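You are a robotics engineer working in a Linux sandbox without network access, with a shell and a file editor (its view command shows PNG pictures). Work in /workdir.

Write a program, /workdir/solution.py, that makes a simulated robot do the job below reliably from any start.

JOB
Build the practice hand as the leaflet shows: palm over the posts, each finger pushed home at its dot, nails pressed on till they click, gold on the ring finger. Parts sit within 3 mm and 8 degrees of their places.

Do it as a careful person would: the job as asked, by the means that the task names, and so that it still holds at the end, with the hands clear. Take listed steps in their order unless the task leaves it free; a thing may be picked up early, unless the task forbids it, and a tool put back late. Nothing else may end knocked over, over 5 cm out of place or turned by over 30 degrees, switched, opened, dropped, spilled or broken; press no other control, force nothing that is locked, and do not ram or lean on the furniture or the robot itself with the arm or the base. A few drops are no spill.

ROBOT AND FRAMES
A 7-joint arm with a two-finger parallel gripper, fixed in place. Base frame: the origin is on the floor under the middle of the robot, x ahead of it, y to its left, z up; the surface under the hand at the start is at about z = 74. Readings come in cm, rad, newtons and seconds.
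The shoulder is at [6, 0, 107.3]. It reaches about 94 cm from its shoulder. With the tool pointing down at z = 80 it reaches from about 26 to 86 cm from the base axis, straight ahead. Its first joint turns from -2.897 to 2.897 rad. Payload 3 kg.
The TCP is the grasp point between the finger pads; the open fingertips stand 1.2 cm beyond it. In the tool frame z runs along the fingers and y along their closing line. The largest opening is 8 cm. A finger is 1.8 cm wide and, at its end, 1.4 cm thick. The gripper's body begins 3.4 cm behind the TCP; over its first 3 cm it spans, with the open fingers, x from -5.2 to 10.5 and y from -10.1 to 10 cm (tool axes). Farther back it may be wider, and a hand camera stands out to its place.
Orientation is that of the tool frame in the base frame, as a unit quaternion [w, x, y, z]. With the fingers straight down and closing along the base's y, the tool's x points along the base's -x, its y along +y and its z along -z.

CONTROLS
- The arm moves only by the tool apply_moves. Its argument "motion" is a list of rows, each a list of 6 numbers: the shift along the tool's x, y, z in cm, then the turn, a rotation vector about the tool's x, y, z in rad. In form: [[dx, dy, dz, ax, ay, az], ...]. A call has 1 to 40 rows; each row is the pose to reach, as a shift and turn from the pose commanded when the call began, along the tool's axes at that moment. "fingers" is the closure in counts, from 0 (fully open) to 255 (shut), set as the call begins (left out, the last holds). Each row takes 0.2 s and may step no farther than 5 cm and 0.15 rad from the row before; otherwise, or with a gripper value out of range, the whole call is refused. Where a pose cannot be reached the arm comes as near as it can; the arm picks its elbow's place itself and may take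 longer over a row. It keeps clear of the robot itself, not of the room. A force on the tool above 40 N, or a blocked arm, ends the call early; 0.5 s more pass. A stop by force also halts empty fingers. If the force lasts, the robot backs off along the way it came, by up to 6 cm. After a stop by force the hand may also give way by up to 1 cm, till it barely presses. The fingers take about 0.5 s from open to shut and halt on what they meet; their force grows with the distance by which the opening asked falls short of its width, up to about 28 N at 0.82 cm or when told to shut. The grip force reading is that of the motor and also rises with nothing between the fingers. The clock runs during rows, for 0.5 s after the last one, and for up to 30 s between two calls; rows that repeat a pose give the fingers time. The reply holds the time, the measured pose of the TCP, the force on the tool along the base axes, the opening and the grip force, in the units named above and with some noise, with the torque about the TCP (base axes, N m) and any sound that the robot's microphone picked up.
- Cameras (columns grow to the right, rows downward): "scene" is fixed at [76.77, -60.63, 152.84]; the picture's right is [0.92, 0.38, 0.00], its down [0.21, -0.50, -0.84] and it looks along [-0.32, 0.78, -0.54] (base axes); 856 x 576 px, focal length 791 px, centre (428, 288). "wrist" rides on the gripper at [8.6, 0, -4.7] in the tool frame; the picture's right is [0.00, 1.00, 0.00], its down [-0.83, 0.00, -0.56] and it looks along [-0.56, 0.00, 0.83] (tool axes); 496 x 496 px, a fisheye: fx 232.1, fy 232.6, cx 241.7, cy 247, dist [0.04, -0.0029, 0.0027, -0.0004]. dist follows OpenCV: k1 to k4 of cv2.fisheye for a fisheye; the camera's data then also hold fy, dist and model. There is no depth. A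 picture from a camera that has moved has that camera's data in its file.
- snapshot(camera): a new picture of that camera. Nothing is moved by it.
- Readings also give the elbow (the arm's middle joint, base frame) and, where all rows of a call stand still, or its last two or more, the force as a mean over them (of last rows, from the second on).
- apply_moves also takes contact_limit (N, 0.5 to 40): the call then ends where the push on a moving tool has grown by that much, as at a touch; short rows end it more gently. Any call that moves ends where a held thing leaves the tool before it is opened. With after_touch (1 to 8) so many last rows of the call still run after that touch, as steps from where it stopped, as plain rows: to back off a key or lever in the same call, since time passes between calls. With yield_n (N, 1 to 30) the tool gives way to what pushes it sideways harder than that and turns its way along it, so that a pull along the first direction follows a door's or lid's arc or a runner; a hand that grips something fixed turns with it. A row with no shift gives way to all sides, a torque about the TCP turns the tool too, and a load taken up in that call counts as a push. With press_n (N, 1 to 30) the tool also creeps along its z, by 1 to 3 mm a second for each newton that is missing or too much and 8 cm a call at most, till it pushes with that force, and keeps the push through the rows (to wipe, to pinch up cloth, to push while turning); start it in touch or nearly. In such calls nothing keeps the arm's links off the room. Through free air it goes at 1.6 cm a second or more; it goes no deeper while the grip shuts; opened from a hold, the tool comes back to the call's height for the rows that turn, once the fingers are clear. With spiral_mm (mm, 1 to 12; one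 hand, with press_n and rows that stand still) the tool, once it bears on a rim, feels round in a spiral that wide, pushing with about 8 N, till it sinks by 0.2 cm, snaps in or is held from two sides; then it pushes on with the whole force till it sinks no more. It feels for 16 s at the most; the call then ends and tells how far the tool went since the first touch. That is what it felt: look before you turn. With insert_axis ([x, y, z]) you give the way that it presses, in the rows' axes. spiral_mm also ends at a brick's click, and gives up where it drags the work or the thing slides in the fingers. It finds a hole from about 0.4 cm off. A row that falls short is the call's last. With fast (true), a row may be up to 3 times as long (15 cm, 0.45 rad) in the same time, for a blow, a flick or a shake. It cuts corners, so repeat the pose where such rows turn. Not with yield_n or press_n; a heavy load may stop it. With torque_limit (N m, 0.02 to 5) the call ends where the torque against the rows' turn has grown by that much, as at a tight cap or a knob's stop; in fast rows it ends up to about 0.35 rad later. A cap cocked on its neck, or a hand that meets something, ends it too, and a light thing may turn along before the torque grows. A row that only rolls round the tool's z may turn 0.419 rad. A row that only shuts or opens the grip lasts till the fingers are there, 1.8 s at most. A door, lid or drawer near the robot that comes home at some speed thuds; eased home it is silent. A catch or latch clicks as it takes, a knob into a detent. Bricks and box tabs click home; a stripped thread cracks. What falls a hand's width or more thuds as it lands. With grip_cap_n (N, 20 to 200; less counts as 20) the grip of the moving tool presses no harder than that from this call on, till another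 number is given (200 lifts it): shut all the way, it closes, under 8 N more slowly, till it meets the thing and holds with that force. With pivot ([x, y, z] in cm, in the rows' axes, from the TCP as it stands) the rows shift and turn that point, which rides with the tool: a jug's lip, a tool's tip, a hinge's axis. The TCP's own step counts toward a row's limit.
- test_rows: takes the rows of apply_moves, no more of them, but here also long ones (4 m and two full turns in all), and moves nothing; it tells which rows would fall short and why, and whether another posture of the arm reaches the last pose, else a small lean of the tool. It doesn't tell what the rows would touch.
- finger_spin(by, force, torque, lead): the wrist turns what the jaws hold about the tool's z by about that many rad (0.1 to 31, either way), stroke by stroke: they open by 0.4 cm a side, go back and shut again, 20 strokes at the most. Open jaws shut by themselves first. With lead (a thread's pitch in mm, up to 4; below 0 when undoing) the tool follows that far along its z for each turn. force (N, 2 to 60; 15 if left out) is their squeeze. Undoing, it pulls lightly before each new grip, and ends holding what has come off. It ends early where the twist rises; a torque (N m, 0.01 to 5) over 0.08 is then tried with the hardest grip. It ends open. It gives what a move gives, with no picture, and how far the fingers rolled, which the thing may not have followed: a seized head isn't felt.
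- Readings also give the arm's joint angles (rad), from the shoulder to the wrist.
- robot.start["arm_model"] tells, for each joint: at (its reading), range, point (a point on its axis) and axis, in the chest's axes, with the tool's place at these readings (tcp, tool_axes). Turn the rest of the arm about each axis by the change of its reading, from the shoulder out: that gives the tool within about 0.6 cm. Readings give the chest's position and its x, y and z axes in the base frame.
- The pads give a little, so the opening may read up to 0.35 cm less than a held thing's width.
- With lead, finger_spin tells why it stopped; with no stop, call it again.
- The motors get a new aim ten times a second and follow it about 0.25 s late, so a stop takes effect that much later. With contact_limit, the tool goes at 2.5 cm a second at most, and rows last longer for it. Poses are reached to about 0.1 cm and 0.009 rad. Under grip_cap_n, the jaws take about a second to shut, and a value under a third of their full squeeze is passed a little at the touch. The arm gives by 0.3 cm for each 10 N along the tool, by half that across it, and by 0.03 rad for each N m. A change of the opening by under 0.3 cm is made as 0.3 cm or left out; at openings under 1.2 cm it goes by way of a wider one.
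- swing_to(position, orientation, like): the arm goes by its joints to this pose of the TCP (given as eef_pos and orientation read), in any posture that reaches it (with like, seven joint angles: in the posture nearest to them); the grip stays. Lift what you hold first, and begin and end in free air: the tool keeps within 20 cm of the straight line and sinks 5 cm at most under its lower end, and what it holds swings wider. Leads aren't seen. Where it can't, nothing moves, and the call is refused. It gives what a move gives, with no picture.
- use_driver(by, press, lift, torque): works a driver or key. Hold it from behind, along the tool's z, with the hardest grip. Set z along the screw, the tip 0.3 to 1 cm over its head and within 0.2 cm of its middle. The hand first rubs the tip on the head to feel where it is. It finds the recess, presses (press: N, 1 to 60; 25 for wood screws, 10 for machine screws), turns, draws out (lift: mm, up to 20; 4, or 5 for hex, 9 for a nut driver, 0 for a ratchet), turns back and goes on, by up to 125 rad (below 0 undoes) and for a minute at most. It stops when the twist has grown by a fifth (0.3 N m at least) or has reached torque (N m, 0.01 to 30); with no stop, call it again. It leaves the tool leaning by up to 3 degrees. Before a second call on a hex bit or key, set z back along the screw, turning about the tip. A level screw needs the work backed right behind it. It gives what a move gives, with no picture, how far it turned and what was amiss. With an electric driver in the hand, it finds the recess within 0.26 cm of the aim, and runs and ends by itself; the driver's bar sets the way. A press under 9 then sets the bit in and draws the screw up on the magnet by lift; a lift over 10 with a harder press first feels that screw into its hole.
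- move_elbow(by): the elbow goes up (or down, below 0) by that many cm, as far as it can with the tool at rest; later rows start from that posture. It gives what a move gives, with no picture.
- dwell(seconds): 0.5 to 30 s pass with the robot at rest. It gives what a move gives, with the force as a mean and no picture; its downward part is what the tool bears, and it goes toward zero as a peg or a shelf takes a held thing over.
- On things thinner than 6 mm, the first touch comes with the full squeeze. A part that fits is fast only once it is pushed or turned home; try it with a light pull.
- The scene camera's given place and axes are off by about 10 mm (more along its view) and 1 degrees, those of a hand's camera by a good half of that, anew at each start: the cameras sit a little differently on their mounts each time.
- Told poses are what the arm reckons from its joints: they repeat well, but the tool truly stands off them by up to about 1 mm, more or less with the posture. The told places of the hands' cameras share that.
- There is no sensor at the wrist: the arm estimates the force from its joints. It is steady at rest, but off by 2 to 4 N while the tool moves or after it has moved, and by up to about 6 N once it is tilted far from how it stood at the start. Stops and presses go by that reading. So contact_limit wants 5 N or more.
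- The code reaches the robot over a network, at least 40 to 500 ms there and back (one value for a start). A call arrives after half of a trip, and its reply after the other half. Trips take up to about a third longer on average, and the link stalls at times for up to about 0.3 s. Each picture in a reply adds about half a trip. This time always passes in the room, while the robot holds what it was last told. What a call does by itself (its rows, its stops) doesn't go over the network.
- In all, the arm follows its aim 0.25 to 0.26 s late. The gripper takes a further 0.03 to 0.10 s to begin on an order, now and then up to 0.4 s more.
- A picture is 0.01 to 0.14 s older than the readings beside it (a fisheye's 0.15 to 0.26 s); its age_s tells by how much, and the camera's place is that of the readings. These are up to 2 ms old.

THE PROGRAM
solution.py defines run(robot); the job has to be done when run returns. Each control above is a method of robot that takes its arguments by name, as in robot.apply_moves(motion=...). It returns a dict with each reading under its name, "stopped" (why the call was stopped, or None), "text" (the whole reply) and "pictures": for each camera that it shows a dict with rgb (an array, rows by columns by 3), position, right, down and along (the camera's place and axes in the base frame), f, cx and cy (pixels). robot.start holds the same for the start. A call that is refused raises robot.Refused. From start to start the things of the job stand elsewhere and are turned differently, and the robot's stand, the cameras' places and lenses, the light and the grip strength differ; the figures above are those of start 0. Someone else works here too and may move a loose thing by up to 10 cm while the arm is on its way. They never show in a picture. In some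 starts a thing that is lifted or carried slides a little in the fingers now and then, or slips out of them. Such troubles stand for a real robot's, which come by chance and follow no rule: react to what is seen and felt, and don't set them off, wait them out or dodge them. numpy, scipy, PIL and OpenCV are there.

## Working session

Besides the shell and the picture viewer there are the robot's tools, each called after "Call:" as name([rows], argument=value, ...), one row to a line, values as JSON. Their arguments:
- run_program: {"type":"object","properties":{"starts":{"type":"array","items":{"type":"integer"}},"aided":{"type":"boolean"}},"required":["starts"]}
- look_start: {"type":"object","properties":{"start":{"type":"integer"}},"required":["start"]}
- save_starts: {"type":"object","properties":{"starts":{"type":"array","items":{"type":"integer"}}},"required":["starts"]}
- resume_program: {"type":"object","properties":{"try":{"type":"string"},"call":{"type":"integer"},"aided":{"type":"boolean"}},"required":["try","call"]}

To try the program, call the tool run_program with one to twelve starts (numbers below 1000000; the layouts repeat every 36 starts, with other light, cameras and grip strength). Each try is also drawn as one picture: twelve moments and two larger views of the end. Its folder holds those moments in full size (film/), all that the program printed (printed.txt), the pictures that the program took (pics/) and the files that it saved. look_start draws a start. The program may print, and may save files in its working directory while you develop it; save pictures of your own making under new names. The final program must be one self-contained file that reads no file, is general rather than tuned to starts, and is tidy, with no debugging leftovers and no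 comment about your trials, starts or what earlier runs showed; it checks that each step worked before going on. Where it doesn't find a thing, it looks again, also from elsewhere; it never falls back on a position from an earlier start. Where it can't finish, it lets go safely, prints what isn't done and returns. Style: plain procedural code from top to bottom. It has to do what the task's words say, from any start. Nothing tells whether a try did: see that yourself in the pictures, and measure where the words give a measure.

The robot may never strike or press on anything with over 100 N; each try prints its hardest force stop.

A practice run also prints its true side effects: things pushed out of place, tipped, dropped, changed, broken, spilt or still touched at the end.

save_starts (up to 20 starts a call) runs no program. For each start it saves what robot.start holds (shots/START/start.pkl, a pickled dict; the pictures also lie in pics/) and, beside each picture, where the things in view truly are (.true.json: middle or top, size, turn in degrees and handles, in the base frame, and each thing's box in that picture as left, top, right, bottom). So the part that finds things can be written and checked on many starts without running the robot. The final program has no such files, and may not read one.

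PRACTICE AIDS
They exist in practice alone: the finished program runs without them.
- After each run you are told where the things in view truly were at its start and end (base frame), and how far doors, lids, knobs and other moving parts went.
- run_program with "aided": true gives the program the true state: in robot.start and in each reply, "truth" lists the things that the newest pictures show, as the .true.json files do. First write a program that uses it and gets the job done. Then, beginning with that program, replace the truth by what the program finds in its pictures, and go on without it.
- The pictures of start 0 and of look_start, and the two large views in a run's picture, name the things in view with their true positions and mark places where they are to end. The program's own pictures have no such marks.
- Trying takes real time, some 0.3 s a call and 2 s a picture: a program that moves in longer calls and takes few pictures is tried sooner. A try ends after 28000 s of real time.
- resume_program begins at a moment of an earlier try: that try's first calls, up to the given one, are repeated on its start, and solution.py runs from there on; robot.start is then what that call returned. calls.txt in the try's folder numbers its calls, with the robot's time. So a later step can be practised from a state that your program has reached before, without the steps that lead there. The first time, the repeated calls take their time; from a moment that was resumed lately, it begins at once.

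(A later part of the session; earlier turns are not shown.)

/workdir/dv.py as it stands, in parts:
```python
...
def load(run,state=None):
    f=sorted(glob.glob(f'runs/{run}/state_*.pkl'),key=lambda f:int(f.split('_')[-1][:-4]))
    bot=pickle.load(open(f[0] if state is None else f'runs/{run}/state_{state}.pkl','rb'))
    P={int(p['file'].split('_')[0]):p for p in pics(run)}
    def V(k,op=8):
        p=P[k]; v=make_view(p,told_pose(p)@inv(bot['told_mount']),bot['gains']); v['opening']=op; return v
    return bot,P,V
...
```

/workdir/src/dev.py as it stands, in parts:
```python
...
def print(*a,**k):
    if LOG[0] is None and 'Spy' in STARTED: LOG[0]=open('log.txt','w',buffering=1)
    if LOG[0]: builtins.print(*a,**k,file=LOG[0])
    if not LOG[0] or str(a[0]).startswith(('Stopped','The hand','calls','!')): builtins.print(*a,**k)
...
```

```bash
cd /workdir && cat src/p4_setup.py; cat src/exp19.py src/exp20.py src/exp21.py; cat brief.sh build.sh sub.py showl.py
```

```text
# ---------------------------------------------------------------- looking around

def viewpoint(bot, point, heading, distance, slant=0.1, roll=0.0):
    """A tool pose whose camera sees a point from a distance and a slant, or as nearly so as the arm can."""
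    sight = frame(yaw=heading) @ twist([0, 0, 0, roll, 0, 0])
    eye = np.asarray(point) - distance * apply(sight, [np.sin(slant), 0, -np.cos(slant)])
    towards = np.array([np.cos(bearing(bot, point)), np.sin(bearing(bot, point)), 0.0])
    for pull, more_pitch in sorted(lattice(range(-15, 40), range(0, 41, 5)), key=lambda way: abs(way[0]) + way[1] / 6):
        pose = tool_at((0, 0, 0), heading, np.radians(more_pitch) + min(slant - 0.35, 0), roll)
        pose[:3, 3] = eye - pull * towards - pose[:3, :3] @ bot['told_mount'][:3, 3]
        pose = raised(pose, max(0.0, TABLE + 5.5 - apply(pose, GRIPPER)[:, 2].min()))
        seen = apply(inv(pose @ bot['told_mount']), point)
        if seen[2] > np.cos(0.62) * norm(seen) and usable(bot, pose) and spare_reach(bot, pose) > 1.5:
            return pose
    raise Trouble('there is no place to look from')


def look_at(bot, point, distance, slant=0.1, roll=0.0, heading=None):
    heading = bearing(bot, point) if heading is None else heading
    travel(bot, viewpoint(bot, point, heading, distance, slant, roll), fingers=255 if bot['holding'] else 0)
    return look(bot)


def on_stand(bot, points, margin=0.0):
    return np.all(np.abs(apply(inv(bot['stand']), points)[..., :2]) < np.array(STAND_SIZE[:2]) / 2 + margin, axis=-1)


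def surface_under(bot, point):
    return TABLE + (STAND_SIZE[2] if on_stand(bot, point) else BOARD)


def resting_at(bot, name, point):
    """A guess for a part that lies loose at a point."""
    height = TABLE + BOARD + HOLDER_HEIGHT - 0.3 if name in NAILS else surface_under(bot, point)
    return frame(point[0], point[1], height)


def unclaimed(bot, view, parts):
    """Tells which points in a view show neither the leaflet, nor ground that is out of reach, nor one of these parts."""
    eye = camera_of(bot, view)[:3, 3]

    def allowed(points):
        x, y, _ = apply(inv(bot['stand']), points).T
        free = (x < LEAFLET_FOOT + 1) | (y < LEAFLET_ENDS[0]) | (y > LEAFLET_ENDS[1])
        rays = (points - eye) / (points - eye)[:, 2:]
        for name, pose in parts.items():
            x, y, _ = apply(inv(pose), eye + rays * (apply(pose, model_of(name)['centre'])[2] - eye[2])).T
            if name in NAILS:
                free &= np.hypot((x + 0.6) / 1.8, y / 1.15) > 1
            elif name in FINGERS:
                free &= np.hypot(x - np.clip(x, 0.5 - FINGERS[name]['length'], -0.5), y) > 1.1
            else:
                free &= np.hypot(x + 6.5, y + 0.3) > 4.8
        return free & (norm(points[:, :2] - bot['shoulder'][:2], axis=1) < 100)

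    return allowed


def look_alikes(bot, name):
    """The known parts that could be mistaken for this one; the palm has dots like a finger's."""
    kin = NAILS if name in NAILS else ['palm']
    return {other: pose for other, pose in bot['parts'].items() if other != name and other in kin}


def find_part(bot, view, name, guess, within, turn=np.pi):
    return find(bot, view, model_of(name), guess, within, turn, allowed=unclaimed(bot, view, look_alikes(bot, name)))


def find_rolled(bot, view, name, guess, within):
    """Looks for a finger that lies on its side or back, or for a nail on its edge, leaving out the parts that look alike."""
    parts = look_alikes(bot, name)
    for other in FINGERS if name in FINGERS else ():
        pose, score = find_part(bot, view, other, guess, within + 9)
        if other != name and (score > 0.5 or other in bot['parts']):
            parts[other] = pose if score > 0.5 else bot['parts'][other]
    return find(bot, view, rolled_model_of(name), guess, within, cell=0.15 if name in FINGERS else 0.1,
                allowed=unclaimed(bot, view, parts))


def search(bot, names, near=None):
    """Looks over the table, beginning near a point, until it has a rough pose for each of these parts."""
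    places = [(0, -28), (0, 32), (-4, 0), (2, 18), (-18, -20), (-18, 24), (-22, 0), (-6, -46), (-8, 48), (14, -34), (14, 42)]
    spots = [apply(bot['stand'], (x, y, 0)) for x, y in places]
    scores = dict.fromkeys(names, 0.3)
    for name in names:
        bot['parts'].pop(name, None)
    for spot in spots if near is None else [near] + spots:
        wanted = [name for name in names if scores[name] < 0.55]
        if not wanted:
            break
        view = look_at(bot, spot, 22)
        for name in wanted:
            guess = resting_at(bot, name, spot) @ frame(*-np.array(model_of(name)['centre']) * (1, 1, 0))
            pose, score = find_part(bot, view, name, guess, 17)
            if score < 0.4 and names == [name] != ['palm']:
                pose, score = max((pose, score), find_rolled(bot, view, name, guess, 17), key=lambda found: found[1])
            print('   search', name, round(score, 2), pp(pose))  #D
            if score > scores[name]:
                scores[name], bot['parts'][name] = score, pose


def crossing(bot, views, model, poses):
    """The pose at the height where two views agree about the middle of a thing."""
    points = [apply(pose, model['centre']) for pose in poses]
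    rays = [point - camera_of(bot, view)[:3, 3] for point, view in zip(points, views)]
    slopes = [ray / ray[2] for ray in rays]
    spreading = slopes[0] - slopes[1]
    rise = np.clip((points[1] - points[0]) @ spreading / (spreading @ spreading + 1e-3), -2.5, 2.5)
    turn = wrap(yaw_of(poses[1]) - yaw_of(poses[0]))
    yaw = yaw_of(poses[0]) + 0.5 * (turn if abs(turn) < np.pi / 2 else wrap(turn + np.pi))
    return frame(*0.5 * (points[0] + points[1] + rise * (slopes[0] + slopes[1])), yaw) @ inv(frame(*model['centre']))


def grounded(pose, height=0.0):
    """A pose that is put at a height over the table, a board or the stand, if it is about there."""
    levels = TABLE + height + np.array([0.0, BOARD, STAND_SIZE[2]])
    level = levels[np.argmin(np.abs(levels - pose[2, 3]))]
    return at_height(pose, level) if abs(level - pose[2, 3]) < 0.4 else pose


def fit_part(bot, views, name, guess):
    """The pose, at any slope, of a part that shows its marks or its outline near a guess in both views, or None."""
    model = model_of(name)
    clearest, _ = max((find_part(bot, view, name, guess, 3) for view in views), key=lambda found: found[1])
    poses, scores = zip(*(find_part(bot, view, name, clearest, 2, 0.5) for view in views))
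    print('   inspect', name, np.round(scores, 2), pp(poses[0]))  #D
    if min(scores) < 0.15 or sum(scores) < 0.7:
        return None
    centre, play = frame(*model['centre']), (1, 1, 0.5, 0, 0.2, 0.2) if name in FINGERS else LOOSE
    guesses = [crossing(bot, views, model, poses) @ centre @ frame(yaw=turn) @ inv(centre)
               for turn in ((0, np.pi) if name in NAILS else (0,))]
    pose, share, _ = max((measure(bot, views, model, pose, play, (5, 3, 2, 1.5)) for pose in guesses), key=lambda fit: fit[1])
    print('   loose fit', round(share, 2), pp(pose))  #D
    return pose if share > (0.65 if name in NAILS else 0.55) else None


def fit_rolled(bot, views, name, guess):
    """The level pose of a part that lies rolled over near a guess in both views, or None."""
    model = rolled_model_of(name)
    poses, scores = zip(*(find_rolled(bot, view, name, guess, 3) for view in views))
    pose, centre = crossing(bot, views, model, poses), frame(*model['centre'])
    print('   rolled', name, np.round(scores, 2), pp(pose))  #D
    if min(scores) < 0.25 or sum(scores) < 0.9 or not TABLE - 0.6 < pose[2, 3] < TABLE + 4.5:
        return None
    if name in NAILS:
        guesses = [pose @ centre @ frame(yaw=turn) @ twist([0, 0, 0, roll, 0, 0]) @ inv(centre)
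                   for turn, roll in lattice((0, np.pi), (-1.6, -1.0, 1.0, 1.6))]
        fitted, share, _ = max((measure(bot, views, model_of(name), guess, LOOSE, (8, 5, 3, 2, 1.5)) for guess in guesses),
                               key=lambda fit: fit[1])
        print('   rolled fit', round(share, 2), pp(fitted))  #D
        return lying_level(fitted, centre) if share > 0.5 else pose
    backwards = abs(wrap(yaw_of(pose) - yaw_of(bot['stand']))) > np.pi / 2
    return grounded(pose @ centre @ frame(yaw=np.pi * backwards) @ inv(centre))


def pin_shows(bot, views, name, pose):
    """Whether a nail lies on its back, where its pale pin makes a round gap in its colour in both views."""
    gaps = [-spot(np.float32(likeness(top_view(bot, view, levelled(pose) @ frame(z=0.5), 0.8, 0.05)[0], name.split()[0], 0.05)), 4)
            for view in views]
    print('   pin shows', np.minimum(*gaps)[11:-11, 11:-11].max().round(2))  #D
    return np.minimum(*gaps)[11:-11, 11:-11].max() > 0.4


def inspect(bot, name):
    """Measures a part from two sides, and notes if it lies the wrong way up. Tells whether it is about where it was."""
    model, guess = model_of(name), bot['parts'][name]
    centre = frame(*model['centre'])
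    views = [look_at(bot, (guess @ centre)[:3, 3], 17 if name == 'palm' else 13, 0.2, roll) for roll in (-0.3, 0.3)]
    pose = fit_part(bot, views, name, guess)
    upset = name != 'palm' if pose is None else name in NAILS and pin_shows(bot, views, name, pose)
    if pose is None and upset:
        pose = fit_rolled(bot, views, name, guess)
    if pose is None or not unclaimed(bot, views[0], look_alikes(bot, name))((pose @ centre)[None, :3, 3])[0]:
        return False

    def refit(slope):
        return measure(bot, views, model, levelled(pose @ centre) @ twist([0, 0, 0, 0, -slope, 0]) @ inv(centre), LEVEL, (3, 2, 1.5))[0]

    in_holder = abs(pose[2, 3] - TABLE - BOARD - HOLDER_HEIGHT) < 0.4 and not on_stand(bot, pose[:3, 3])
    if upset:
        pose = lying_level(pose, centre)
    elif name in NAILS and not in_holder and abs(pose[2, 0] - NAIL_DROOP) < 0.2:
        pose = grounded(refit(NAIL_DROOP), PIN_LENGTH)
    elif tilt_of(pose) < (0.04 if name == 'palm' else 0.12 if name in FINGERS else 0.2):
        pose = refit(0.0)
    print('   inspected', name, 'UPSET' if upset else '', pp(pose), versus(name, pose))  #D
    bot['parts'][name], bot['views'][name], bot['upset'][name] = pose, views, upset
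    return True


def locate(bot, name):
    """Measures a part where it was last known to be, and searches for it if it is not there."""
    near = None
    for _ in range(3):
        if name in bot['parts']:
            if inspect(bot, name):
                return bot['parts'][name]
            near = apply(bot['parts'][name], model_of(name)['centre'])
        search(bot, [name], near)
    raise Lost('the %s is not to be found' % name)


# ---------------------------------------------------------------- getting ready

def connect(robot):
    """The program's state: the last readings, the arm's measures, the camera's mount and the parts' poses."""
    start, arm = robot.start, robot.start['arm_model']
    shoulder, elbow, wrist = (np.array(arm['point'][k]) for k in (1, 3, 5))
    axis = np.array(arm['tool_axes'][2])
    hand = np.array(arm['tcp']) - wrist
    bot = dict(robot=robot, gains=np.ones(3), clicks=0, parts={}, views={}, upset={}, blocked=[],
               clicks_before=Counter(), attempts=Counter(), holding=None, holders=[],
               shoulder=shoulder + start['chest position'], arm_length=norm(elbow - shoulder) + norm(wrist - elbow),
               hand_length=abs(hand @ axis), wrist_offset=norm(np.cross(hand, axis)))
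    take_readings(bot, start)
    bot['told_mount'] = inv(bot['tool']) @ told_pose(start['pictures']['wrist'])
    bot['mount'], bot['aim'] = bot['told_mount'], bot['tool']
    return bot


def white_balance(bot, view, plane):
    """Makes the table top grey in this view and in all later ones; it is the commonest colour around."""
    colours, seen = top_view(bot, view, plane, 40, 0.5)
    light = colours[seen].mean(1)
    typical = np.median(colours[seen][light > 0.7 * np.percentile(light, 70)], axis=0)
    view['image'] *= typical.mean() / typical
    bot['gains'] = bot['gains'] * typical.mean() / typical


def find_stand(bot):
    """Looks for the stand from high up: where the room's camera is aimed, then farther and farther to both sides."""
    def glance(direction):
        ahead = frame(*bot['shoulder'][:2], 0, direction)
        go(bot, raised(bot['aim'], max(0.0, TABLE + 33 - bot['aim'][2, 3])),
           ahead @ tool_at((42, 0, TABLE + 33), 0), fingers=0)
        view, guess = look(bot), ahead @ frame(58, 0, TABLE + STAND_SIZE[2])
        white_balance(bot, view, guess)
        pose, score = find(bot, view, stand_model(), guess, 45, np.pi / 4, 0.5)
        print('stand', round(score, 2), pp(pose), versus('stand', pose))  #D
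        return pose, score

    eye, along = told_pose(bot['robot'].start['pictures']['scene'])[:3, [3, 2]].T
    first = bearing(bot, eye + along * (TABLE - eye[2]) / along[2])
    for turn in (0, -0.5, 0.5, -1.1, 1.1):
        rough, score = glance(np.clip(first + turn, -1.9, 1.9))
        if score > 0.4:
            pose, score = glance(bearing(bot, rough[:3, 3]))
            if score > 0.55 and norm(pose[:3, 3] - rough[:3, 3]) < 4:
                bot['stand'] = pose
                return
    raise Trouble('the stand is not to be found')


def calibrate(bot):
    """Finds how the camera really sits on the hand, from views of the palm from many sides."""
    search(bot, ['palm'])
    if 'palm' not in bot['parts']:
        raise Trouble('the palm is not to be found')
    model, palm = palm_model(), bot['parts']['palm']
    middle = apply(palm, model['centre'])
    traced = []
    for turn, distance, slant, roll in [(0, 16, 10, 20), (0, 16, 10, -20), (0, 16, -8, 0), (0, 15, 40, 0),
                                        (-60, 16, 20, 0), (0, 22, 30, 0), (60, 16, 20, 0), (120, 17, 20, 0)]:
        view = look_at(bot, middle, distance, np.radians(slant), np.radians(roll), bearing(bot, middle) + np.radians(turn))
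        pose, score = find(bot, view, model, palm, 3.5, 0.15)
        pose, share, edges = measure(bot, [view], model, pose, LOOSE, (6, 4, 2.5, 1.5))
        print('calib', turn, round(score, 2), round(share, 2), pp(pose))  #D
        if score > 0.4 and share > 0.55:
            traced.append(edges)
    if len(traced) < 5:
        raise Trouble('the palm was not seen well enough to calibrate the camera')

    def misfits(values):
        mount, pose = bot['told_mount'] @ twist(values[:6]), palm @ twist(values[6:])
        return [np.concatenate([misfit(edge, inv(edge['view']['tool'] @ mount) @ pose) for edge in edges]) for edges in traced]

    play = [0.5] * 3 + [0.012] * 3 + [2, 2, 1, 0.1, 0.1, 0.2]
    values = solve(lambda values: np.concatenate(misfits(values)), play, 20.0)
    values += solve(lambda more: np.concatenate(misfits(values + more)), play, 1.0)
    print('mount', values[:6].round(4), 'rms', np.round([np.median(np.abs(gaps)) for gaps in misfits(values)], 2))  #D
    if max(np.median(np.abs(gaps)) for gaps in misfits(values)) > 0.8:
        raise Trouble('the views of the palm do not agree')
    bot['mount'], bot['parts']['palm'] = bot['told_mount'] @ twist(values[:6]), palm @ twist(values[6:])


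def run(robot):
    robot,bot=resumed(robot,'/workdir/runs/036_start44/state_466.pkl')
    bot['parts']['red nail 4']=frame(53.64,36.74,75.7,.6)
    go_on(robot,bot,all_steps()[10:11],10)
def run(robot):
    robot,bot=resumed(robot,'/workdir/runs/036_start62/state_434.pkl')
    bot['parts']['gold nail']=bed_on_hand(bot,'gold nail'); bot['clicks_before']['gold nail']=bot['clicks']
    go_on(robot,bot,all_steps()[9:11],14)
def run(robot):
    robot,bot=resumed(robot,'/workdir/runs/036_start62/state_434.pkl')
    follow_hand(bot)
    bot['parts']['gold nail']=frame(33.54,33.91,75.62,1.0); bot['clicks_before']['gold nail']=bot['clicks']
    go_on(robot,bot,all_steps()[9:10],10)
#!/bin/bash
for d in "$@"; do echo "## $d"; grep "=====\|Trying\|UPSET\|limit at\|thud\|TRUE\|Stopped\|left the tool" runs/$d/log.txt | grep -v "last check" | sed 's/===== the /= /' | cut -c1-150; done
#!/bin/bash
cd /workdir
if [ "$1" = final ]; then cat src/p[0-9]*.py | grep -v '#D$' > solution.py; else cat src/p[0-9]*.py src/dev.py "$@" > solution.py; fi
python3 -c "import solution"
def sub(f,a,b):
    f='/workdir/src/'+f; s=open(f).read(); assert s.count(a)==1,(f,a,s.count(a)); open(f,'w').write(s.replace(a,b))
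def subdef(f,name,new):
    import re
    f='/workdir/src/'+f; s=open(f).read(); a=s.index('def %s('%name); m=re.search(r'\n\n\n(?=\S)|\Z',s[a:]); b=a+m.start()
    open(f,'w').write(s[:a]+new.strip('\n')+(s[b:] if s[b:].strip() else '\n\n\n' if not f.endswith('p7_steps.py') else '\n'))
import sys
from tools import *
# showl.py RUN x,y,z half first last : crops round a point
import solution as S
run=sys.argv[1]; c=np.array(eval(sys.argv[2]),float); half=int(sys.argv[3]); a=int(sys.argv[4]); b=int(sys.argv[5])
ims=[]
for p in pics(run):
    n=int(p['file'].split('_')[0])
    if not a<=n<=b: continue
    q=S.apply(S.inv(S.told_pose(p)),c)
    if q[2]<np.cos(.9)*np.linalg.norm(q): continue
    u,v=S.project(p,q).astype(int); im=np.pad(p['rgb'],((half,half),(half,half),(0,0)))[v:v+2*half,u:u+2*half]
    if im.shape[:2]==(2*half,2*half): ims.append(label(up(im.copy(),300/(2*half)),'%d d%.0f'%(n,np.linalg.norm(q))))
sheet(ims[:12],4,sys.argv[6] if len(sys.argv)>6 else 'tmp/a.png')
```

```bash
cd /workdir && ls runs/045_start73 runs/045_start101 | head -60; awk '/nail of the little/{f=1} f' runs/045_start73/log.txt | grep -v "sink\|feel\|elbow" | cut -c1-190 | head -150
```

```text
runs/045_start101:
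calls.txt
film.png
log.txt
printed.txt
solution.py
state_118.pkl
state_150.pkl
state_191.pkl
state_223.pkl
state_26.pkl
state_285.pkl
state_357.pkl
state_415.pkl
state_54.pkl
state_634.pkl
state_86.pkl

runs/045_start73:
calls.txt
film.png
log.txt
printed.txt
solution.py
state_125.pkl
state_157.pkl
state_188.pkl
state_219.pkl
state_250.pkl
state_318.pkl
state_377.pkl
state_435.pkl
state_494.pkl
state_66.pkl
state_872.pkl
state_888.pkl
state_904.pkl
state_920.pkl
state_936.pkl
state_94.pkl
===== the nail of the little finger 494 1034.1
   hand 0.79 0.93 (59.10 51.06 75.38 | 35.8) 
   finger little 0.85 0.91 (-0.04 -0.03 -0.01 | 0.5)
   inspect red nail 4 [0.79 0.85] (87.81 25.17 75.70 | 41.2)
   loose fit 0.99 (87.69 25.26 76.10 | 42.7 lean -3.7 -1.0)
   pin shows -0.0
   inspected red nail 4  (87.69 25.26 76.09 | 42.3) 
   plan red nail 4 cost 6.3 own 6.2 turn -10 slide 0.0 (-0.30 0.00 1.17 | 180.0 lean 0.0 30.0) [True]
   confirm red nail 4 0.94 (0.02 0.06 0.00 | 0.1)
   gripped red nail 4 1.23 (0.01 0.04 -0.06 | 0.3 lean -0.1 0.2)
   hole 1.0 (-0.06 0.07 0.00 | 0.0)
   in hand red nail 4 0.07 0
   pin 0 0 (-0.07 0.04 0.10 | -0.1 lean 0.1 0.0)
   hand 0.57 0.89 (59.15 51.00 75.31 | 36.4) 
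   nail on red nail 4 0.0 0.17 (0.01 0.30 -0.10 | 3.4)
   inspect red nail 4 [0. 0.] (44.33 46.63 76.60 | 13.4)
   rolled red nail 4 [0. 0.] (44.33 46.63 76.60 | 13.4)
   search red nail 4 0.59 (38.72 44.22 75.70 | 49.1)
   inspect red nail 4 [0.87 0.75] (38.52 43.79 75.70 | 32.0)
   loose fit 0.99 (38.37 43.72 75.90 | 39.0 lean -6.1 -37.5)
   pin shows 0.0
   inspected red nail 4  (38.37 43.72 75.90 | 39.0 lean -6.1 -37.5) 
   plan red nail 4 cost 0.0 own 0.0 turn 0 slide 0.0 (-0.50 0.00 0.90 | -0.0) [True, False, False]
      #544 {'contact_limit': 8} [37.92, 43.46, 76.5] F [0.5, -0.6, -0.5] w 2.46 row 5: changed by as much as was asked;  
      #545 {'contact_limit': 8} [37.98, 43.41, 76.44] F [0.6, -0.1, -0.4] w 2.46 row 3: changed by as much as was asked;  
Trying again: the jaws met something on the way down to the red nail 4
   lifted [20.  7. 25.] [ 1.4  0.4 -0.5  2.2  0.4  0.5 -0.1] None
   inspect red nail 4 [0.64 0.47] (38.35 43.82 75.02 | 37.6)
   loose fit 0.74 (37.80 43.63 75.85 | 54.4 lean -8.2 -60.1)
   pin shows 0.1
   inspected red nail 4  (37.80 43.63 75.85 | 54.4 lean -8.2 -60.1) 
   plan red nail 4 cost 59.2 own 1.0 turn 0 slide 0.0 (-0.50 -0.00 0.90 | 90.0) [True, False, False]
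   gripped red nail 4 0.84 (0.02 -0.01 -1.23 | 0.0 lean -0.0 -0.2)
      #558 {'contact_limit': 5} [74.99, 23.4, 77.23] F [-0.3, 1.0, -0.6] w 0.81 row 10: changed by as much as was asked; 
      #559 {'contact_limit': 5} [74.92, 23.43, 77.24] F [-0.3, 0.5, -0.3] w 0.81 row 4: changed by as much as was asked;  
   set down red nail 4 (-0.02 -0.03 0.06 | 0.1 lean -0.3 -0.1)
   hand 0.8 0.94 (59.10 51.05 75.36 | 36.7) 
   finger little 0.89 0.91 (-0.05 -0.03 -0.03 | -4.0)
   inspect red nail 4 [0.92 0.85] (74.99 26.42 75.05 | 54.8)
   loose fit 0.93 (74.99 26.38 75.06 | 56.6 lean -1.3 -7.3)
   pin shows 0.71
   inspected red nail 4 UPSET (74.97 26.37 74.98 | 56.8) 
   plan red nail 4 cost 0.0 own 0.0 turn 0 slide 0.0 (-0.50 0.00 0.90 | -0.0) [True, False, False]
   gripped red nail 4 1.21 (-0.00 -0.00 0.01 | 0.0 lean 0.1 -0.4)
      #576 {'contact_limit': 5} [74.92, 23.41, 75.88] F [0.2, 1.5, -0.4] w 1.21 row 11: changed by as much as was asked; 
   set down red nail 4 (0.00 -0.03 -0.06 | 0.0 lean 0.3 -0.0)
   hand 0.75 0.94 (59.10 51.07 75.36 | 36.7) 
   finger little 0.78 0.95 (-0.05 -0.04 -0.02 | -4.0)
   inspect red nail 4 [0.9  0.92] (75.27 23.07 75.05 | -46.4)
   loose fit 1.0 (75.28 23.00 75.04 | -46.3 lean 5.1 -6.4)
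   pin shows 0.78
   inspected red nail 4 UPSET (75.26 23.00 74.97 | -46.9) 
   pinch 1.37 1.39 1.0
   trail -1.3 1.39 1.0 [-1.2, 1.0, -0.3]
   trail -0.5 1.39 1.3 [-1.2, 0.8, -0.1]
   trail 0.2 1.39 1.3 [-1.4, 0.7, -1.0]
   trail 0.9 1.39 1.7 [-0.9, -0.2, -0.9]
   trail 1.6 1.39 1.8 [-0.8, 0.1, -0.5]
   trail 2.0 1.3 29.6 [-0.2, -0.1, 0.0]
   hand 0.74 0.95 (59.11 51.05 75.36 | 36.7) 
   finger little 0.97 0.94 (-0.05 -0.03 -0.03 | -3.9)
   inspect red nail 4 [0.9  0.88] (72.66 25.07 75.10 | 141.8)
   loose fit 0.96 (72.72 25.02 75.04 | 136.7 lean -22.9 -10.0)
   pin shows -0.0
   inspected red nail 4  (72.71 25.00 75.10 | 141.4 lean -1.2 -14.0) 
   plan red nail 4 cost 0.0 own 0.0 turn 0 slide 0.0 (-0.20 0.00 1.03 | -0.0) [True]
   confirm red nail 4 0.51 (0.07 -0.12 -0.00 | -3.6)
   gripped red nail 4 1.14 (0.03 -0.05 0.01 | -0.0 lean -0.0 -0.1)
   hole 1.0 (0.03 0.01 0.00 | 0.0)
   in hand red nail 4 -0.03 -17
   pin 0 0 (-0.06 -0.05 0.43 | -0.1 lean -0.2 -0.0)
   pin 0.14 0.0 (0.12 0.01 0.31 | -0.1 lean -0.2 -0.1)
   pin 0.07 0.12 (0.03 0.15 0.35 | -0.1 lean -0.2 -0.1)
   pin -0.07 0.12 (-0.01 0.08 0.37 | -0.1 lean -0.2 -0.1)
      #666 {} [43.87, 46.62, 78.03] F [-0.8, -1.4, 1.2] w 0.0 row 3: passed its limit at 94 N (the rea 
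   pin -0.14 0.0 (-0.17 0.03 0.51 | -0.1 lean -0.3 -0.0)
   pin -0.07 -0.12 (-0.04 -0.19 0.40 | -0.3 lean -0.2 -0.2)
   pin 0.07 -0.12 (0.04 -0.12 0.50 | -0.2 lean -0.3 -0.0)
   pin 0.27 0.0 (0.26 -0.02 0.56 | -0.2 lean -0.2 -0.0)
   pin 0.22 0.16 (0.22 0.11 0.43 | -0.1 lean -0.3 -0.0)
   pin 0.08 0.26 (0.07 0.18 0.46 | -0.2 lean -0.3 -0.0)
   pin -0.08 0.26 (-0.12 0.22 0.47 | -0.1 lean -0.2 -0.1)
   pin -0.22 0.16 (-0.23 0.13 0.46 | -0.1 lean -0.2 -0.1)
   pin -0.27 0.0 (-0.25 -0.02 0.48 | -0.1 lean -0.3 -0.0)
   pin -0.22 -0.16 (-0.24 -0.16 0.42 | -0.1 lean -0.2 -0.1)
   pin -0.08 -0.26 (-0.10 -0.32 0.39 | -0.1 lean -0.2 -0.1)
   pin 0.08 -0.26 (0.08 -0.25 0.39 | -0.1 lean -0.2 -0.1)
   pin 0.22 -0.16 (0.22 -0.19 0.41 | -0.1 lean -0.3 -0.0)
   pin 0 0 (-0.00 -0.03 0.46 | -0.2 lean -0.3 -0.0)
Trying again: the red nail 4 slipped out of the jaws
   hand 0.69 0.92 (59.15 51.06 75.35 | 36.7) 
   finger little 0.92 0.94 (-0.05 0.05 -0.02 | 3.5)
   inspect red nail 4 [0. 0.] (75.27 23.00 75.70 | 13.6 lean 0.2 0.0)
   rolled red nail 4 [0. 0.] (75.27 23.00 75.70 | 13.6)
   search red nail 4 0.0 (75.28 22.86 75.70 | -0.0)
   search red nail 4 0.0 (70.46 22.66 75.70 | -0.0)
   search red nail 4 0.0 (34.72 70.85 75.70 | -0.0)
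   search red nail 4 0.84 (42.70 49.96 75.70 | -83.5)
   inspect red nail 4 [0.9  0.85] (42.69 49.99 75.70 | -76.2)
   loose fit 0.94 (42.70 50.00 75.82 | -76.5 lean 14.7 -13.7)
   pin shows -0.0
   inspected red nail 4  (42.68 50.00 75.80 | -80.9 lean 1.1 -14.0) 
   plan red nail 4 cost 2.0 own 2.0 turn 0 slide 0.0 (-0.20 0.00 1.03 | 180.0) [True]
   confirm red nail 4 0.78 (-0.09 -0.04 0.00 | -1.7)
   gripped red nail 4 1.23 (-0.03 0.02 -0.00 | 0.0)
   hole 1.0 (-0.05 0.04 0.00 | -0.0)
   in hand red nail 4 0.05 0
   pin 0 0 (0.06 -0.04 0.14 | -0.2 lean 0.1 -0.0)
   hand 0.56 0.92 (59.20 51.03 75.28 | 36.3) 
   nail on red nail 4 0.79 0.95 (-0.04 -0.14 0.29 | 2.3)
   pin shows -0.0
      #853 {} [44.25, 46.53, 78.17] F [-2.6, 0.7, 14.7] w 0.0 None snap
   lifted [24.  5. 22.] [ 1.2  0.6 -0.3  2.   0.3  0.6  0.4] None
   hand 0.57 0.91 (59.23 51.00 75.30 | 36.2) 
   nail on red nail 4 0.81 0.95 (-0.04 -0.21 0.16 | 2.5)
   pin shows -0.0
   confirm red nail 4 0.99 (-0.02 0.00 0.00 | -0.6)
   gripped red nail 4 1.25 (0.01 -0.00 -0.08 | -0.2 lean 0.1 0.0)
   hand 0.57 0.91 (59.25 50.98 75.31 | 36.2) 
   nail on red nail 4 0.81 0.95 (-0.03 -0.02 0.16 | 0.8)
   pin shows -0.0
===== the last check of the thumb finger 872 1736.0
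   hand 0.63 0.9 (59.14 51.04 75.38 | 36.6) 
   nail on red nail 1 0.86 0.88 (-0.03 0.23 0.03 | -1.7)
   pin shows -0.0
   confirm red nail 1 0.67 (0.06 0.06 0.00 | 1.0)
   gripped red nail 1 1.25 (-0.01 -0.02 -0.23 | -0.0 lean 0.0 -0.2)
   hand 0.61 0.93 (59.13 51.05 75.40 | 36.7) 
   nail on red nail 1 0.88 0.85 (0.01 0.05 0.07 | 0.5)
   pin shows -0.0
===== the last check of the index finger 888 1769.1
   hand 0.71 0.96 (59.19 51.05 75.34 | 36.4) 
   nail on red nail 2 0.87 0.87 (-0.09 0.41 0.13 | -5.0)
   pin shows -0.0
   confirm red nail 2 0.68 (-0.00 0.01 0.00 | 0.1)
   gripped red nail 2 1.25 (-0.02 -0.04 -0.11 | 0.3 lean -0.2 0.1)
   hand 0.75 0.97 (59.18 51.07 75.33 | 36.4) 
   nail on red nail 2 0.85 0.89 (-0.05 -0.02 0.12 | -0.9)
   pin shows -0.0
===== the last check of the middle finger 904 1800.9
   hand 0.63 0.97 (59.21 51.04 75.33 | 36.4) 
   nail on red nail 3 0.87 0.86 (-0.08 0.31 0.08 | -3.3)
   pin shows -0.0
   confirm red nail 3 0.9 (-0.01 0.01 0.00 | -0.1)
   gripped red nail 3 1.25 (0.05 0.00 -0.16 | 0.2 lean 0.1 -0.2)
   hand 0.62 0.96 (59.22 51.08 75.30 | 36.4) 
   nail on red nail 3 0.84 0.94 (-0.08 0.01 0.08 | -1.2)
   pin shows -0.0
===== the last check of the ring finger 920 1831.5
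   hand 0.57 0.98 (59.18 51.06 75.33 | 36.5) 
```

```bash
cd /workdir && awk '/nail of the ring/{f=1} f' runs/045_start101/log.txt | grep -v "sink\|feel\|elbow" | cut -c1-190 | head -150
```

```text
===== the nail of the ring finger 415 874.2
   hand 0.86 0.94 (62.06 56.16 75.41 | 52.4) 
   finger ring 0.86 1.0 (-0.02 -0.02 0.04 | 1.5)
   inspect gold nail [0.9  0.86] (85.69 26.76 75.70 | 41.2)
   loose fit 0.9 (85.50 26.82 76.02 | 43.0 lean 1.5 -1.9)
   pin shows -0.0
   inspected gold nail  (85.51 26.81 76.00 | 42.5) 
   plan gold nail cost 5.5 own 2.1 turn -5 slide 0.0 (-0.25 0.00 1.14 | -0.0 lean 0.0 -15.0) [True]
   confirm gold nail 0.91 (0.09 0.01 0.00 | -1.2)
   gripped gold nail 1.22 (-0.05 0.02 -0.03 | -0.3 lean -0.1 -0.0)
      #430 {} [62.97, 38.03, 80.36] F [0.3, -0.1, -1.2] w 0.0 row 13: the held thing left the tool; th 
Trying again: the arm did not get where it was sent (stopped in row 13: the held thing left the tool; the commanded pose is now the measured one)
   inspect gold nail [0.49 0.54] (62.92 32.15 75.70 | -89.7)
   loose fit 0.94 (63.39 32.63 74.57 | 67.5 lean -26.2 -12.4)
   pin shows 0.32
   inspected gold nail  (63.37 32.62 74.50 | 73.9 lean -1.6 -13.9) 
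   plan gold nail cost 2.5 own 2.5 turn 0 slide 0.0 (-0.50 0.00 0.90 | -105.0) [True, False, False]
   gripped gold nail 2.52 (0.02 0.01 -0.04 | 0.1 lean 0.0 0.1)
      #444 {'contact_limit': 5} [75.36, 27.96, 75.84] F [0.7, 1.8, 0.7] w 2.52 row 11: changed by as much as was asked; 
   set down gold nail (0.02 -0.01 -0.15 | -0.3 lean 0.0 -0.2)
   hand 0.85 0.93 (62.09 56.15 75.35 | 52.3) 
   finger ring 0.79 1.0 (-0.04 -0.03 0.04 | 1.5)
   inspect gold nail [0.82 0.75] (75.78 27.47 75.05 | -49.4)
   loose fit 0.86 (75.79 27.45 75.10 | -53.6 lean -14.8 -10.2)
   pin shows -0.0
   inspected gold nail  (75.82 27.47 75.10 | -51.2 lean -0.6 -14.0) 
   plan gold nail cost 0.0 own 0.0 turn 0 slide 0.0 (-0.20 0.00 1.03 | -0.0) [True]
   confirm gold nail 0.56 (0.20 -0.02 0.00 | -1.6)
   gripped gold nail 0.29 (-0.18 0.21 -0.61 | -0.1 lean -0.5 -0.2)
Trying again: the jaws did not get the gold nail
   hand 0.76 0.91 (62.10 56.16 75.37 | 52.3) 
   finger ring 0.83 1.0 (-0.04 -0.03 0.01 | 1.6)
   inspect gold nail [0.91 0.91] (76.55 28.33 75.08 | -40.2)
   loose fit 0.86 (76.63 28.29 74.93 | -41.3 lean 11.8 -5.9)
   pin shows 0.67
   inspected gold nail UPSET (76.59 28.27 74.86 | -42.5) 
   plan gold nail cost 1.0 own 1.0 turn 0 slide 0.0 (-0.50 -0.00 0.90 | 90.0) [True, False, False]
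   gripped gold nail 2.55 (0.04 -0.03 -0.10 | 0.3 lean 0.1 0.2)
   set down gold nail (-0.01 -0.05 -0.20 | -0.3 lean -0.3 -0.0)
   hand 0.81 0.93 (62.09 56.16 75.39 | 52.3) 
   finger ring 0.8 1.0 (-0.05 -0.03 0.02 | 1.5)
   inspect gold nail [0.9  0.92] (75.78 27.60 75.05 | -49.1)
   loose fit 0.87 (75.85 27.56 74.94 | -48.9 lean 10.3 -6.3)
   pin shows 0.66
   inspected gold nail UPSET (75.81 27.55 74.87 | -50.0) 
   pinch 1.37 1.39 2.1
   trail -1.3 1.39 2.1 [3.7, -2.4, 3.2]
   trail -0.5 1.39 1.7 [2.3, -1.7, -0.5]
   trail 0.2 1.39 1.3 [1.9, -2.6, -0.9]
   trail 0.9 1.39 1.8 [3.1, -3.3, 0.3]
   trail 1.6 1.39 2.1 [1.9, -4.3, -0.8]
   trail 2.0 1.39 2.0 [3.0, -0.9, -0.3]
   trail 2.4 1.39 1.7 [1.5, -1.3, 2.2]
   trail 2.8 1.36 1.5 [1.6, -2.7, -0.5]
   trail 3.2 1.36 1.5 [-1.2, 0.9, -1.2]
   hand 0.87 0.9 (62.10 56.17 75.39 | 52.4) 
   finger ring 0.87 1.0 (-0.05 -0.03 0.02 | 1.5)
   inspect gold nail [0.75 0.83] (73.88 30.07 75.10 | 113.6)
   loose fit 0.96 (73.96 29.97 75.08 | 117.7 lean 9.7 -10.9)
   pin shows -0.0
   inspected gold nail  (73.97 29.97 75.10 | 116.3 lean 0.3 -14.0) 
   plan gold nail cost 0.0 own 0.0 turn 0 slide 0.0 (-0.20 0.00 1.03 | -0.0) [True]
   confirm gold nail 0.74 (0.15 -0.00 0.00 | 2.9)
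   gripped gold nail 1.13 (-0.01 0.11 -0.01 | 0.4 lean -0.5 -0.1)
      #518 {} [68.32, 33.26, 79.96] F [-1.5, 0.6, -0.6] w 0.0 row 7: the held thing left the tool; the 
Trying again: the arm did not get where it was sent (stopped in row 7: the held thing left the tool; the commanded pose is now the measured one)
   hand 0.86 0.92 (62.09 56.16 75.38 | 52.3) 
   finger ring 0.83 0.99 (-0.05 -0.03 0.01 | 1.5)
   inspect gold nail [0. 0.] (68.25 33.63 75.70 | 98.5 lean 0.6 -10.5)
   rolled gold nail [0. 0.] (68.26 33.61 75.59 | 98.5)
   search gold nail 0.65 (63.23 31.21 75.70 | 91.8)
   inspect gold nail [0.59 0.61] (62.93 30.05 75.70 | -72.4)
   loose fit 1.0 (62.97 31.04 74.34 | 93.7 lean 4.8 -4.2)
   pin shows 0.69
   inspected gold nail UPSET (62.99 31.02 74.29 | 93.4) 
   plan gold nail cost 0.9 own 0.9 turn 0 slide 0.0 (-0.80 0.00 0.90 | -0.0) [True, False, False]
   gripped gold nail 1.25 (-0.01 0.00 -0.07 | -0.1)
   set down gold nail (0.02 0.03 -0.17 | 0.0 lean -0.1 -0.0)
   hand 0.82 0.95 (62.06 56.16 75.40 | 52.4) 
   finger ring 0.79 1.0 (-0.02 -0.02 0.03 | 1.5)
   inspect gold nail [0.89 0.92] (75.62 27.44 75.05 | -48.2)
   loose fit 0.88 (75.68 27.41 75.02 | -48.4 lean 9.2 -5.3)
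   pin shows 0.68
   inspected gold nail UPSET (75.64 27.40 74.97 | -49.2) 
   pinch 1.37 1.39 2.1
   trail -1.3 1.39 1.6 [1.3, -0.9, 3.9]
   trail -0.5 1.39 1.7 [1.8, -3.6, 0.1]
   trail 0.2 1.39 2.2 [4.0, -2.9, -0.2]
   trail 0.9 1.39 1.5 [3.1, -0.5, 0.4]
   trail 1.6 1.39 1.9 [3.6, -1.8, 0.1]
   trail 2.0 1.39 2.1 [2.3, -3.0, 0.4]
   trail 2.4 1.3 35.7 [0.1, -1.7, -0.7]
   hand 0.88 0.96 (62.09 56.17 75.35 | 52.3) 
   finger ring 0.88 1.0 (-0.05 -0.02 0.01 | 1.5)
   inspect gold nail [0.74 0.81] (73.83 29.09 75.10 | 129.5)
   loose fit 0.86 (73.90 29.02 75.19 | 129.8 lean -6.1 -11.0)
   pin shows -0.0
   inspected gold nail  (73.89 29.02 75.10 | 131.8 lean -0.5 -14.0) 
   plan gold nail cost 0.0 own 0.0 turn 0 slide 0.0 (-0.20 0.00 1.03 | -0.0) [True]
   confirm gold nail 0.85 (0.11 -0.08 0.00 | 1.3)
   gripped gold nail 1.22 (0.03 -0.01 0.01 | -0.3 lean -0.0 0.1)
   hole 1.0 (0.02 0.06 0.00 | 0.0)
   in hand gold nail -0.02 0
   pin 0 0 (0.08 0.01 0.16 | -0.2 lean 0.0 -0.3)
   hand 0.71 0.99 (62.10 56.18 75.36 | 51.9) 
   nail on gold nail 0.76 0.91 (0.01 -0.23 0.26 | -0.7)
   pin shows -0.0
   confirm gold nail 0.89 (-0.03 0.08 0.00 | 1.0)
   gripped gold nail 1.19 (0.00 -0.01 0.01 | 0.2 lean -0.1 -0.2)
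   hand 0.71 0.98 (62.08 56.16 75.35 | 51.8) 
   nail on gold nail 0.75 0.89 (0.02 -0.11 0.25 | -1.6)
   pin shows -0.0
      #628 {} [49.68, 43.57, 78.12] F [-0.4, -0.4, 16.9] w 0.0 None snap
   hand 0.71 0.99 (62.12 56.20 75.33 | 51.9) 
   nail on gold nail 0.77 0.87 (-0.01 -0.11 0.12 | -2.2)
   pin shows -0.0
===== the nail of the little finger 634 1368.9
   hand 0.81 0.98 (62.09 56.17 75.40 | 51.9) 
   finger little 0.96 0.94 (-0.03 0.03 -0.03 | 3.1)
   inspect red nail 4 [0.77 0.76] (87.33 31.69 75.70 | 86.2)
   loose fit 1.0 (88.01 31.90 74.94 | 93.8 lean -4.2 -6.3)
   pin shows 0.62
   inspected red nail 4 UPSET (88.00 31.88 74.87 | 94.3) 
Trying again: the red nail 4 cannot be reached
   hand 0.78 0.97 (62.07 56.17 75.41 | 52.0) 
   finger little 0.85 0.94 (-0.02 0.03 -0.03 | 3.0)
   inspect red nail 4 [0.58 0.65] (88.05 32.01 74.87 | 74.2)
   loose fit 0.99 (88.01 31.88 74.95 | 93.7 lean -2.1 -6.0)
   pin shows 0.55
   inspected red nail 4 UPSET (88.01 31.87 74.89 | 94.0) 
Trying again: the red nail 4 cannot be reached
   hand 0.81 0.95 (62.08 56.16 75.39 | 51.9) 
   finger little 0.94 0.9 (-0.03 0.04 -0.06 | 3.0)
   inspect red nail 4 [0.59 0.65] (88.01 32.01 74.89 | 73.8)
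   loose fit 1.0 (88.00 31.89 74.95 | 95.6 lean -2.9 -8.5)
   pin shows 0.57
   inspected red nail 4 UPSET (87.99 31.86 74.86 | 96.1) 
Trying again: the red nail 4 cannot be reached
   hand 0.76 0.97 (62.04 56.17 75.42 | 52.0) 
   finger little 0.81 0.91 (-0.02 0.03 -0.02 | 3.1)
   inspect red nail 4 [0.59 0.65] (88.07 31.98 74.86 | 73.7)
   loose fit 1.0 (88.00 31.88 74.98 | 94.5 lean -3.0 -6.6)
   pin shows 0.56
   inspected red nail 4 UPSET (87.99 31.86 74.91 | 94.8) 
Trying again: the red nail 4 cannot be reached
   hand 0.79 0.97 (62.08 56.16 75.42 | 52.0) 
   finger little 0.95 0.9 (-0.02 0.04 -0.05 | 3.2)
   inspect red nail 4 [0.58 0.63] (87.99 31.89 74.91 | 78.7)
   loose fit 0.99 (88.05 31.88 74.92 | 95.0 lean -2.7 -8.3)
   pin shows 0.56
```

```bash
cd /workdir && ls shots | head -3; ls shots/0 shots/0/pics 2>/dev/null; python3 -c "
import json,glob
f=sorted(glob.glob('shots/*/pics/*scene*.true.json')+glob.glob('shots/*/*scene*.true.json'))[0]
d=json.load(open(f)); d=d if isinstance(d,list) else d.get('things',d)
for t in d:
    if 'gold' in t['name']: print(t)
"; cat src/exp18.py src/exp14.py; cat tools.py dv.py t31.py; grep -o "tilt[a-z_]*" -r runs/*/printed.txt | sort | uniq -c | head
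```

```text
0
1
10
shots/0:
pics
start.pkl

shots/0/pics:
000_scene.json
000_scene.png
000_scene.true.json
000_wrist.json
000_wrist.png
000_wrist.true.json
def run(robot):
    robot,bot=resumed(robot,'/workdir/runs/036_start62/state_434.pkl')
    name='gold nail'; mount_finger(bot,'ring'); locate(bot,name)
    grip,_=plan(bot,name,[bed_on_hand(bot,name)]); held=pick(bot,name,grip)
    go(bot, raised(bot['aim'], PIN_LENGTH + 0.3), step=0.3)
    bed=hover_over_hole(bot,name,held); go(bot, raised(bed, 2.0) @ inv(held), step=0.8)
    def where(): return offset(bot['tool']@held,bed)[:3].round(2)
    def spiral(x,y,n=8,mm=4):
        place=bed@frame(x,y); go(bot,raised(place,.9)@inv(held),step=.3); go(bot,raised(place,.65)@inv(held),step=.3); t=bot['reply']['time']
        r=send(bot,[bot['aim']]*3,press_n=n,spiral_mm=mm); bot['aim']=bot['tool']
        print('! spiral',x,y,n,where(),r['force'],r['width'],round(r['time']-t,1),r['stopped'],'|',[l for l in r['text'].split('\n') if 'spiral' in l or 'felt' in l or 'touch' in l][:2])
        go(bot,raised(bot['tool'],.9),step=.3)
    for axis in (0,1):
        out=[]
        for d in (0,.1,-.1,.2,-.2,.3,-.3,.4,-.4,0):
            place=bed@frame(*np.roll((d,0),axis)); go(bot,raised(place,.8)@inv(held),step=.3); feel(bot,place@inv(held),4); out.append(where().tolist()); go(bot,raised(place,.8)@inv(held),step=.3)
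        print('! line',axis,out)
        if axis==0: bed=hover_over_hole(bot,name,held); go(bot, raised(bed, 2.0) @ inv(held), step=0.8)
    hover_over_hole(bot,name,held)
def run(robot):
    robot=Spy(robot); bot=connect(robot); bot['stand']=st=tpose('stand')
    def see(name,note):
        look_at(bot,TR[name]['centre'],13,.2); t=TR[name]
        F=frame(*t['centre'][:2],t['centre'][2]-.8,np.radians(t['yaw']+90))
        if 60<t['tilt']<120 : F=F@frame(yaw=np.pi/2)
        if abs(wrap(yaw_of(F)-yaw_of(st)))>1.6: F=F@frame(yaw=np.pi)
        print('!',note,name,pp(inv(st)@F),'tilt',t['tilt']); return F
    def tip(F,x,side):
        low=F[2,3]<74.3 and abs((inv(st)@F)[1,3])<15.6
        z=1.38 if low else .45
        g=tool_at((0,0,z+FINGERTIP),0)
        travel(bot,raised(F@g,3),fingers=counts(2.8)); left=nudge(bot,F@g,6,.3); w=set_jaws(bot,0)
        go(bot,raised(bot['aim'],3),step=1.5)
        at=st@frame(x,side*11.7)
        travel(bot,raised(at@g,1),step=2,height=0); nudge(bot,raised(at@g,.03),6,.2)
        print('!   low',low,'left %.2f'%left,'w',w,bot['reply']['width'])
        set_jaws(bot,4.6)
        go(bot,at@tool_at((0,0,.4+FINGERTIP),0),step=.4)
        go(bot,at@tool_at((0,side*1.3,.4+FINGERTIP),0),step=.5)
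        go(bot,at@tool_at((0,side*2.65,.4+FINGERTIP),0),step=.12,settle=2)
        go(bot,raised(bot['tool'],3),step=1.5)
    F=see('middle','start')
    for k in range(6):
        tip(F,-8,1); F=see('middle','after')
    F=see('thumb','start')
    for k in range(4):
        tip(F,5,1); F=see('thumb','after')
import pickle, json, numpy as np, cv2
from PIL import Image
def sheet(ims, cols, path):
    h=max(i.shape[0] for i in ims); w=max(i.shape[1] for i in ims)
    rows=(len(ims)+cols-1)//cols
    S=np.zeros((rows*h,cols*w,3),np.uint8)
    for k,i in enumerate(ims):
        S[(k//cols)*h:(k//cols)*h+i.shape[0],(k%cols)*w:(k%cols)*w+i.shape[1]]=i
    Image.fromarray(S).save(path)
def start(n): return pickle.load(open(f'/workdir/shots/{n}/start.pkl','rb'))
def truth(n,cam='scene'): return json.load(open(f'/workdir/shots/{n}/pics/000_{cam}.true.json'))['things']
import glob, os
from scipy.spatial.transform import Rotation as Ro
np.set_printoptions(precision=3,suppress=True,linewidth=200)
def pics(run,cam='wrist'):
    out=[]
    for f in sorted(glob.glob(f'/workdir/runs/{run}/pics/*_{cam}.png'),key=lambda f:int(os.path.basename(f).split('_')[0])):
        p=json.load(open(f[:-4]+'.json'))
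        p={k:(np.array(v) if isinstance(v,list) else v) for k,v in p.items()}
        p['rgb']=np.array(Image.open(f).convert('RGB')); p['file']=os.path.basename(f); out.append(p)
    return out
def label(im,t):
    im=np.ascontiguousarray(im); cv2.putText(im,str(t),(3,14),0,.5,(0,255,255),1,cv2.LINE_AA); return im
def up(im,k): return cv2.resize(im,None,fx=k,fy=k,interpolation=cv2.INTER_CUBIC if k>1 else cv2.INTER_AREA)
from tools import *
from solution import *
def load(run,state=None):
    f=sorted(glob.glob(f'runs/{run}/state_*.pkl'),key=lambda f:int(f.split('_')[-1][:-4]))
    bot=pickle.load(open(f[0] if state is None else f'runs/{run}/state_{state}.pkl','rb'))
    P={int(p['file'].split('_')[0]):p for p in pics(run)}
    def V(k,op=8):
        p=P[k]; v=make_view(p,told_pose(p)@inv(bot['told_mount']),bot['gains']); v['opening']=op; return v
    return bot,P,V
def draw(bot,v,edges,pose,k=2,box=None):
    im=up(np.uint8(np.clip(v['image'],0,255)),k); cam=inv(camera_of(bot,v))@pose
    for e in edges:
        if e['view'] is not v: continue
        for q in project(v['lens'],apply(cam,e['points'])): cv2.circle(im,tuple(np.int32((q+.5)*k)),1,(0,255,0),-1)
        for q in e['edges']: cv2.circle(im,tuple(np.int32((q+.5)*k)),1,(0,0,255),-1)
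    if box: c=np.int32(project(v['lens'],apply(cam,[-.6,0,.2]))*k); c=np.maximum(c,box*k); im=im[c[1]-box*k:c[1]+box*k,c[0]-box*k:c[0]+box*k]
    return im
def bycall(run):
    calls=[int(l.split()[0]) for l in open(f'runs/{run}/calls.txt') if 'snapshot' in l and l[0].isdigit()]
    files=sorted(int(os.path.basename(f).split('_')[0]) for f in glob.glob(f'runs/{run}/pics/*.png'))
    files=[f for f in files if f>0]
    return dict(zip(calls,files))
from dv import *
import solution as S, time
bot,P,V=load('036_start62',434)
shift_hand(bot,frame(46.26,43.68,75.28,np.radians(52.9)))
bot['parts']['gold nail']=frame(33.54,33.91,75.62,1.0)
def tr(bot,pose,**k): 
    print(pp(inv(bot['parts']['gold nail'])@pose@frame(z=FINGERTIP))); raise SystemExit
def pk(bot,name,grip):
    s=bot['parts'][name]@grip.pose; print('lift',(lifted_clear(bot,name,s,grip.opening)-s)[2,3],pp(s),time.time()-t0); raise SystemExit
S.travel=tr; S.pick=pk; t0=time.time()
to_bench(bot,'gold nail')
      2 runs/004_start24/printed.txt:tilt
     16 runs/006_start24/printed.txt:tilt
     10 runs/019_start24/printed.txt:tilt
     15 runs/019_start56/printed.txt:tilt
      5 runs/020_start37/printed.txt:tilt
      4 runs/021_start37/printed.txt:tilt
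     12 runs/023_start0/printed.txt:tilt
      5 runs/024_start0/printed.txt:tilt
     11 runs/025_start0/printed.txt:tilt
     12 runs/026_start0/printed.txt:tilt
```

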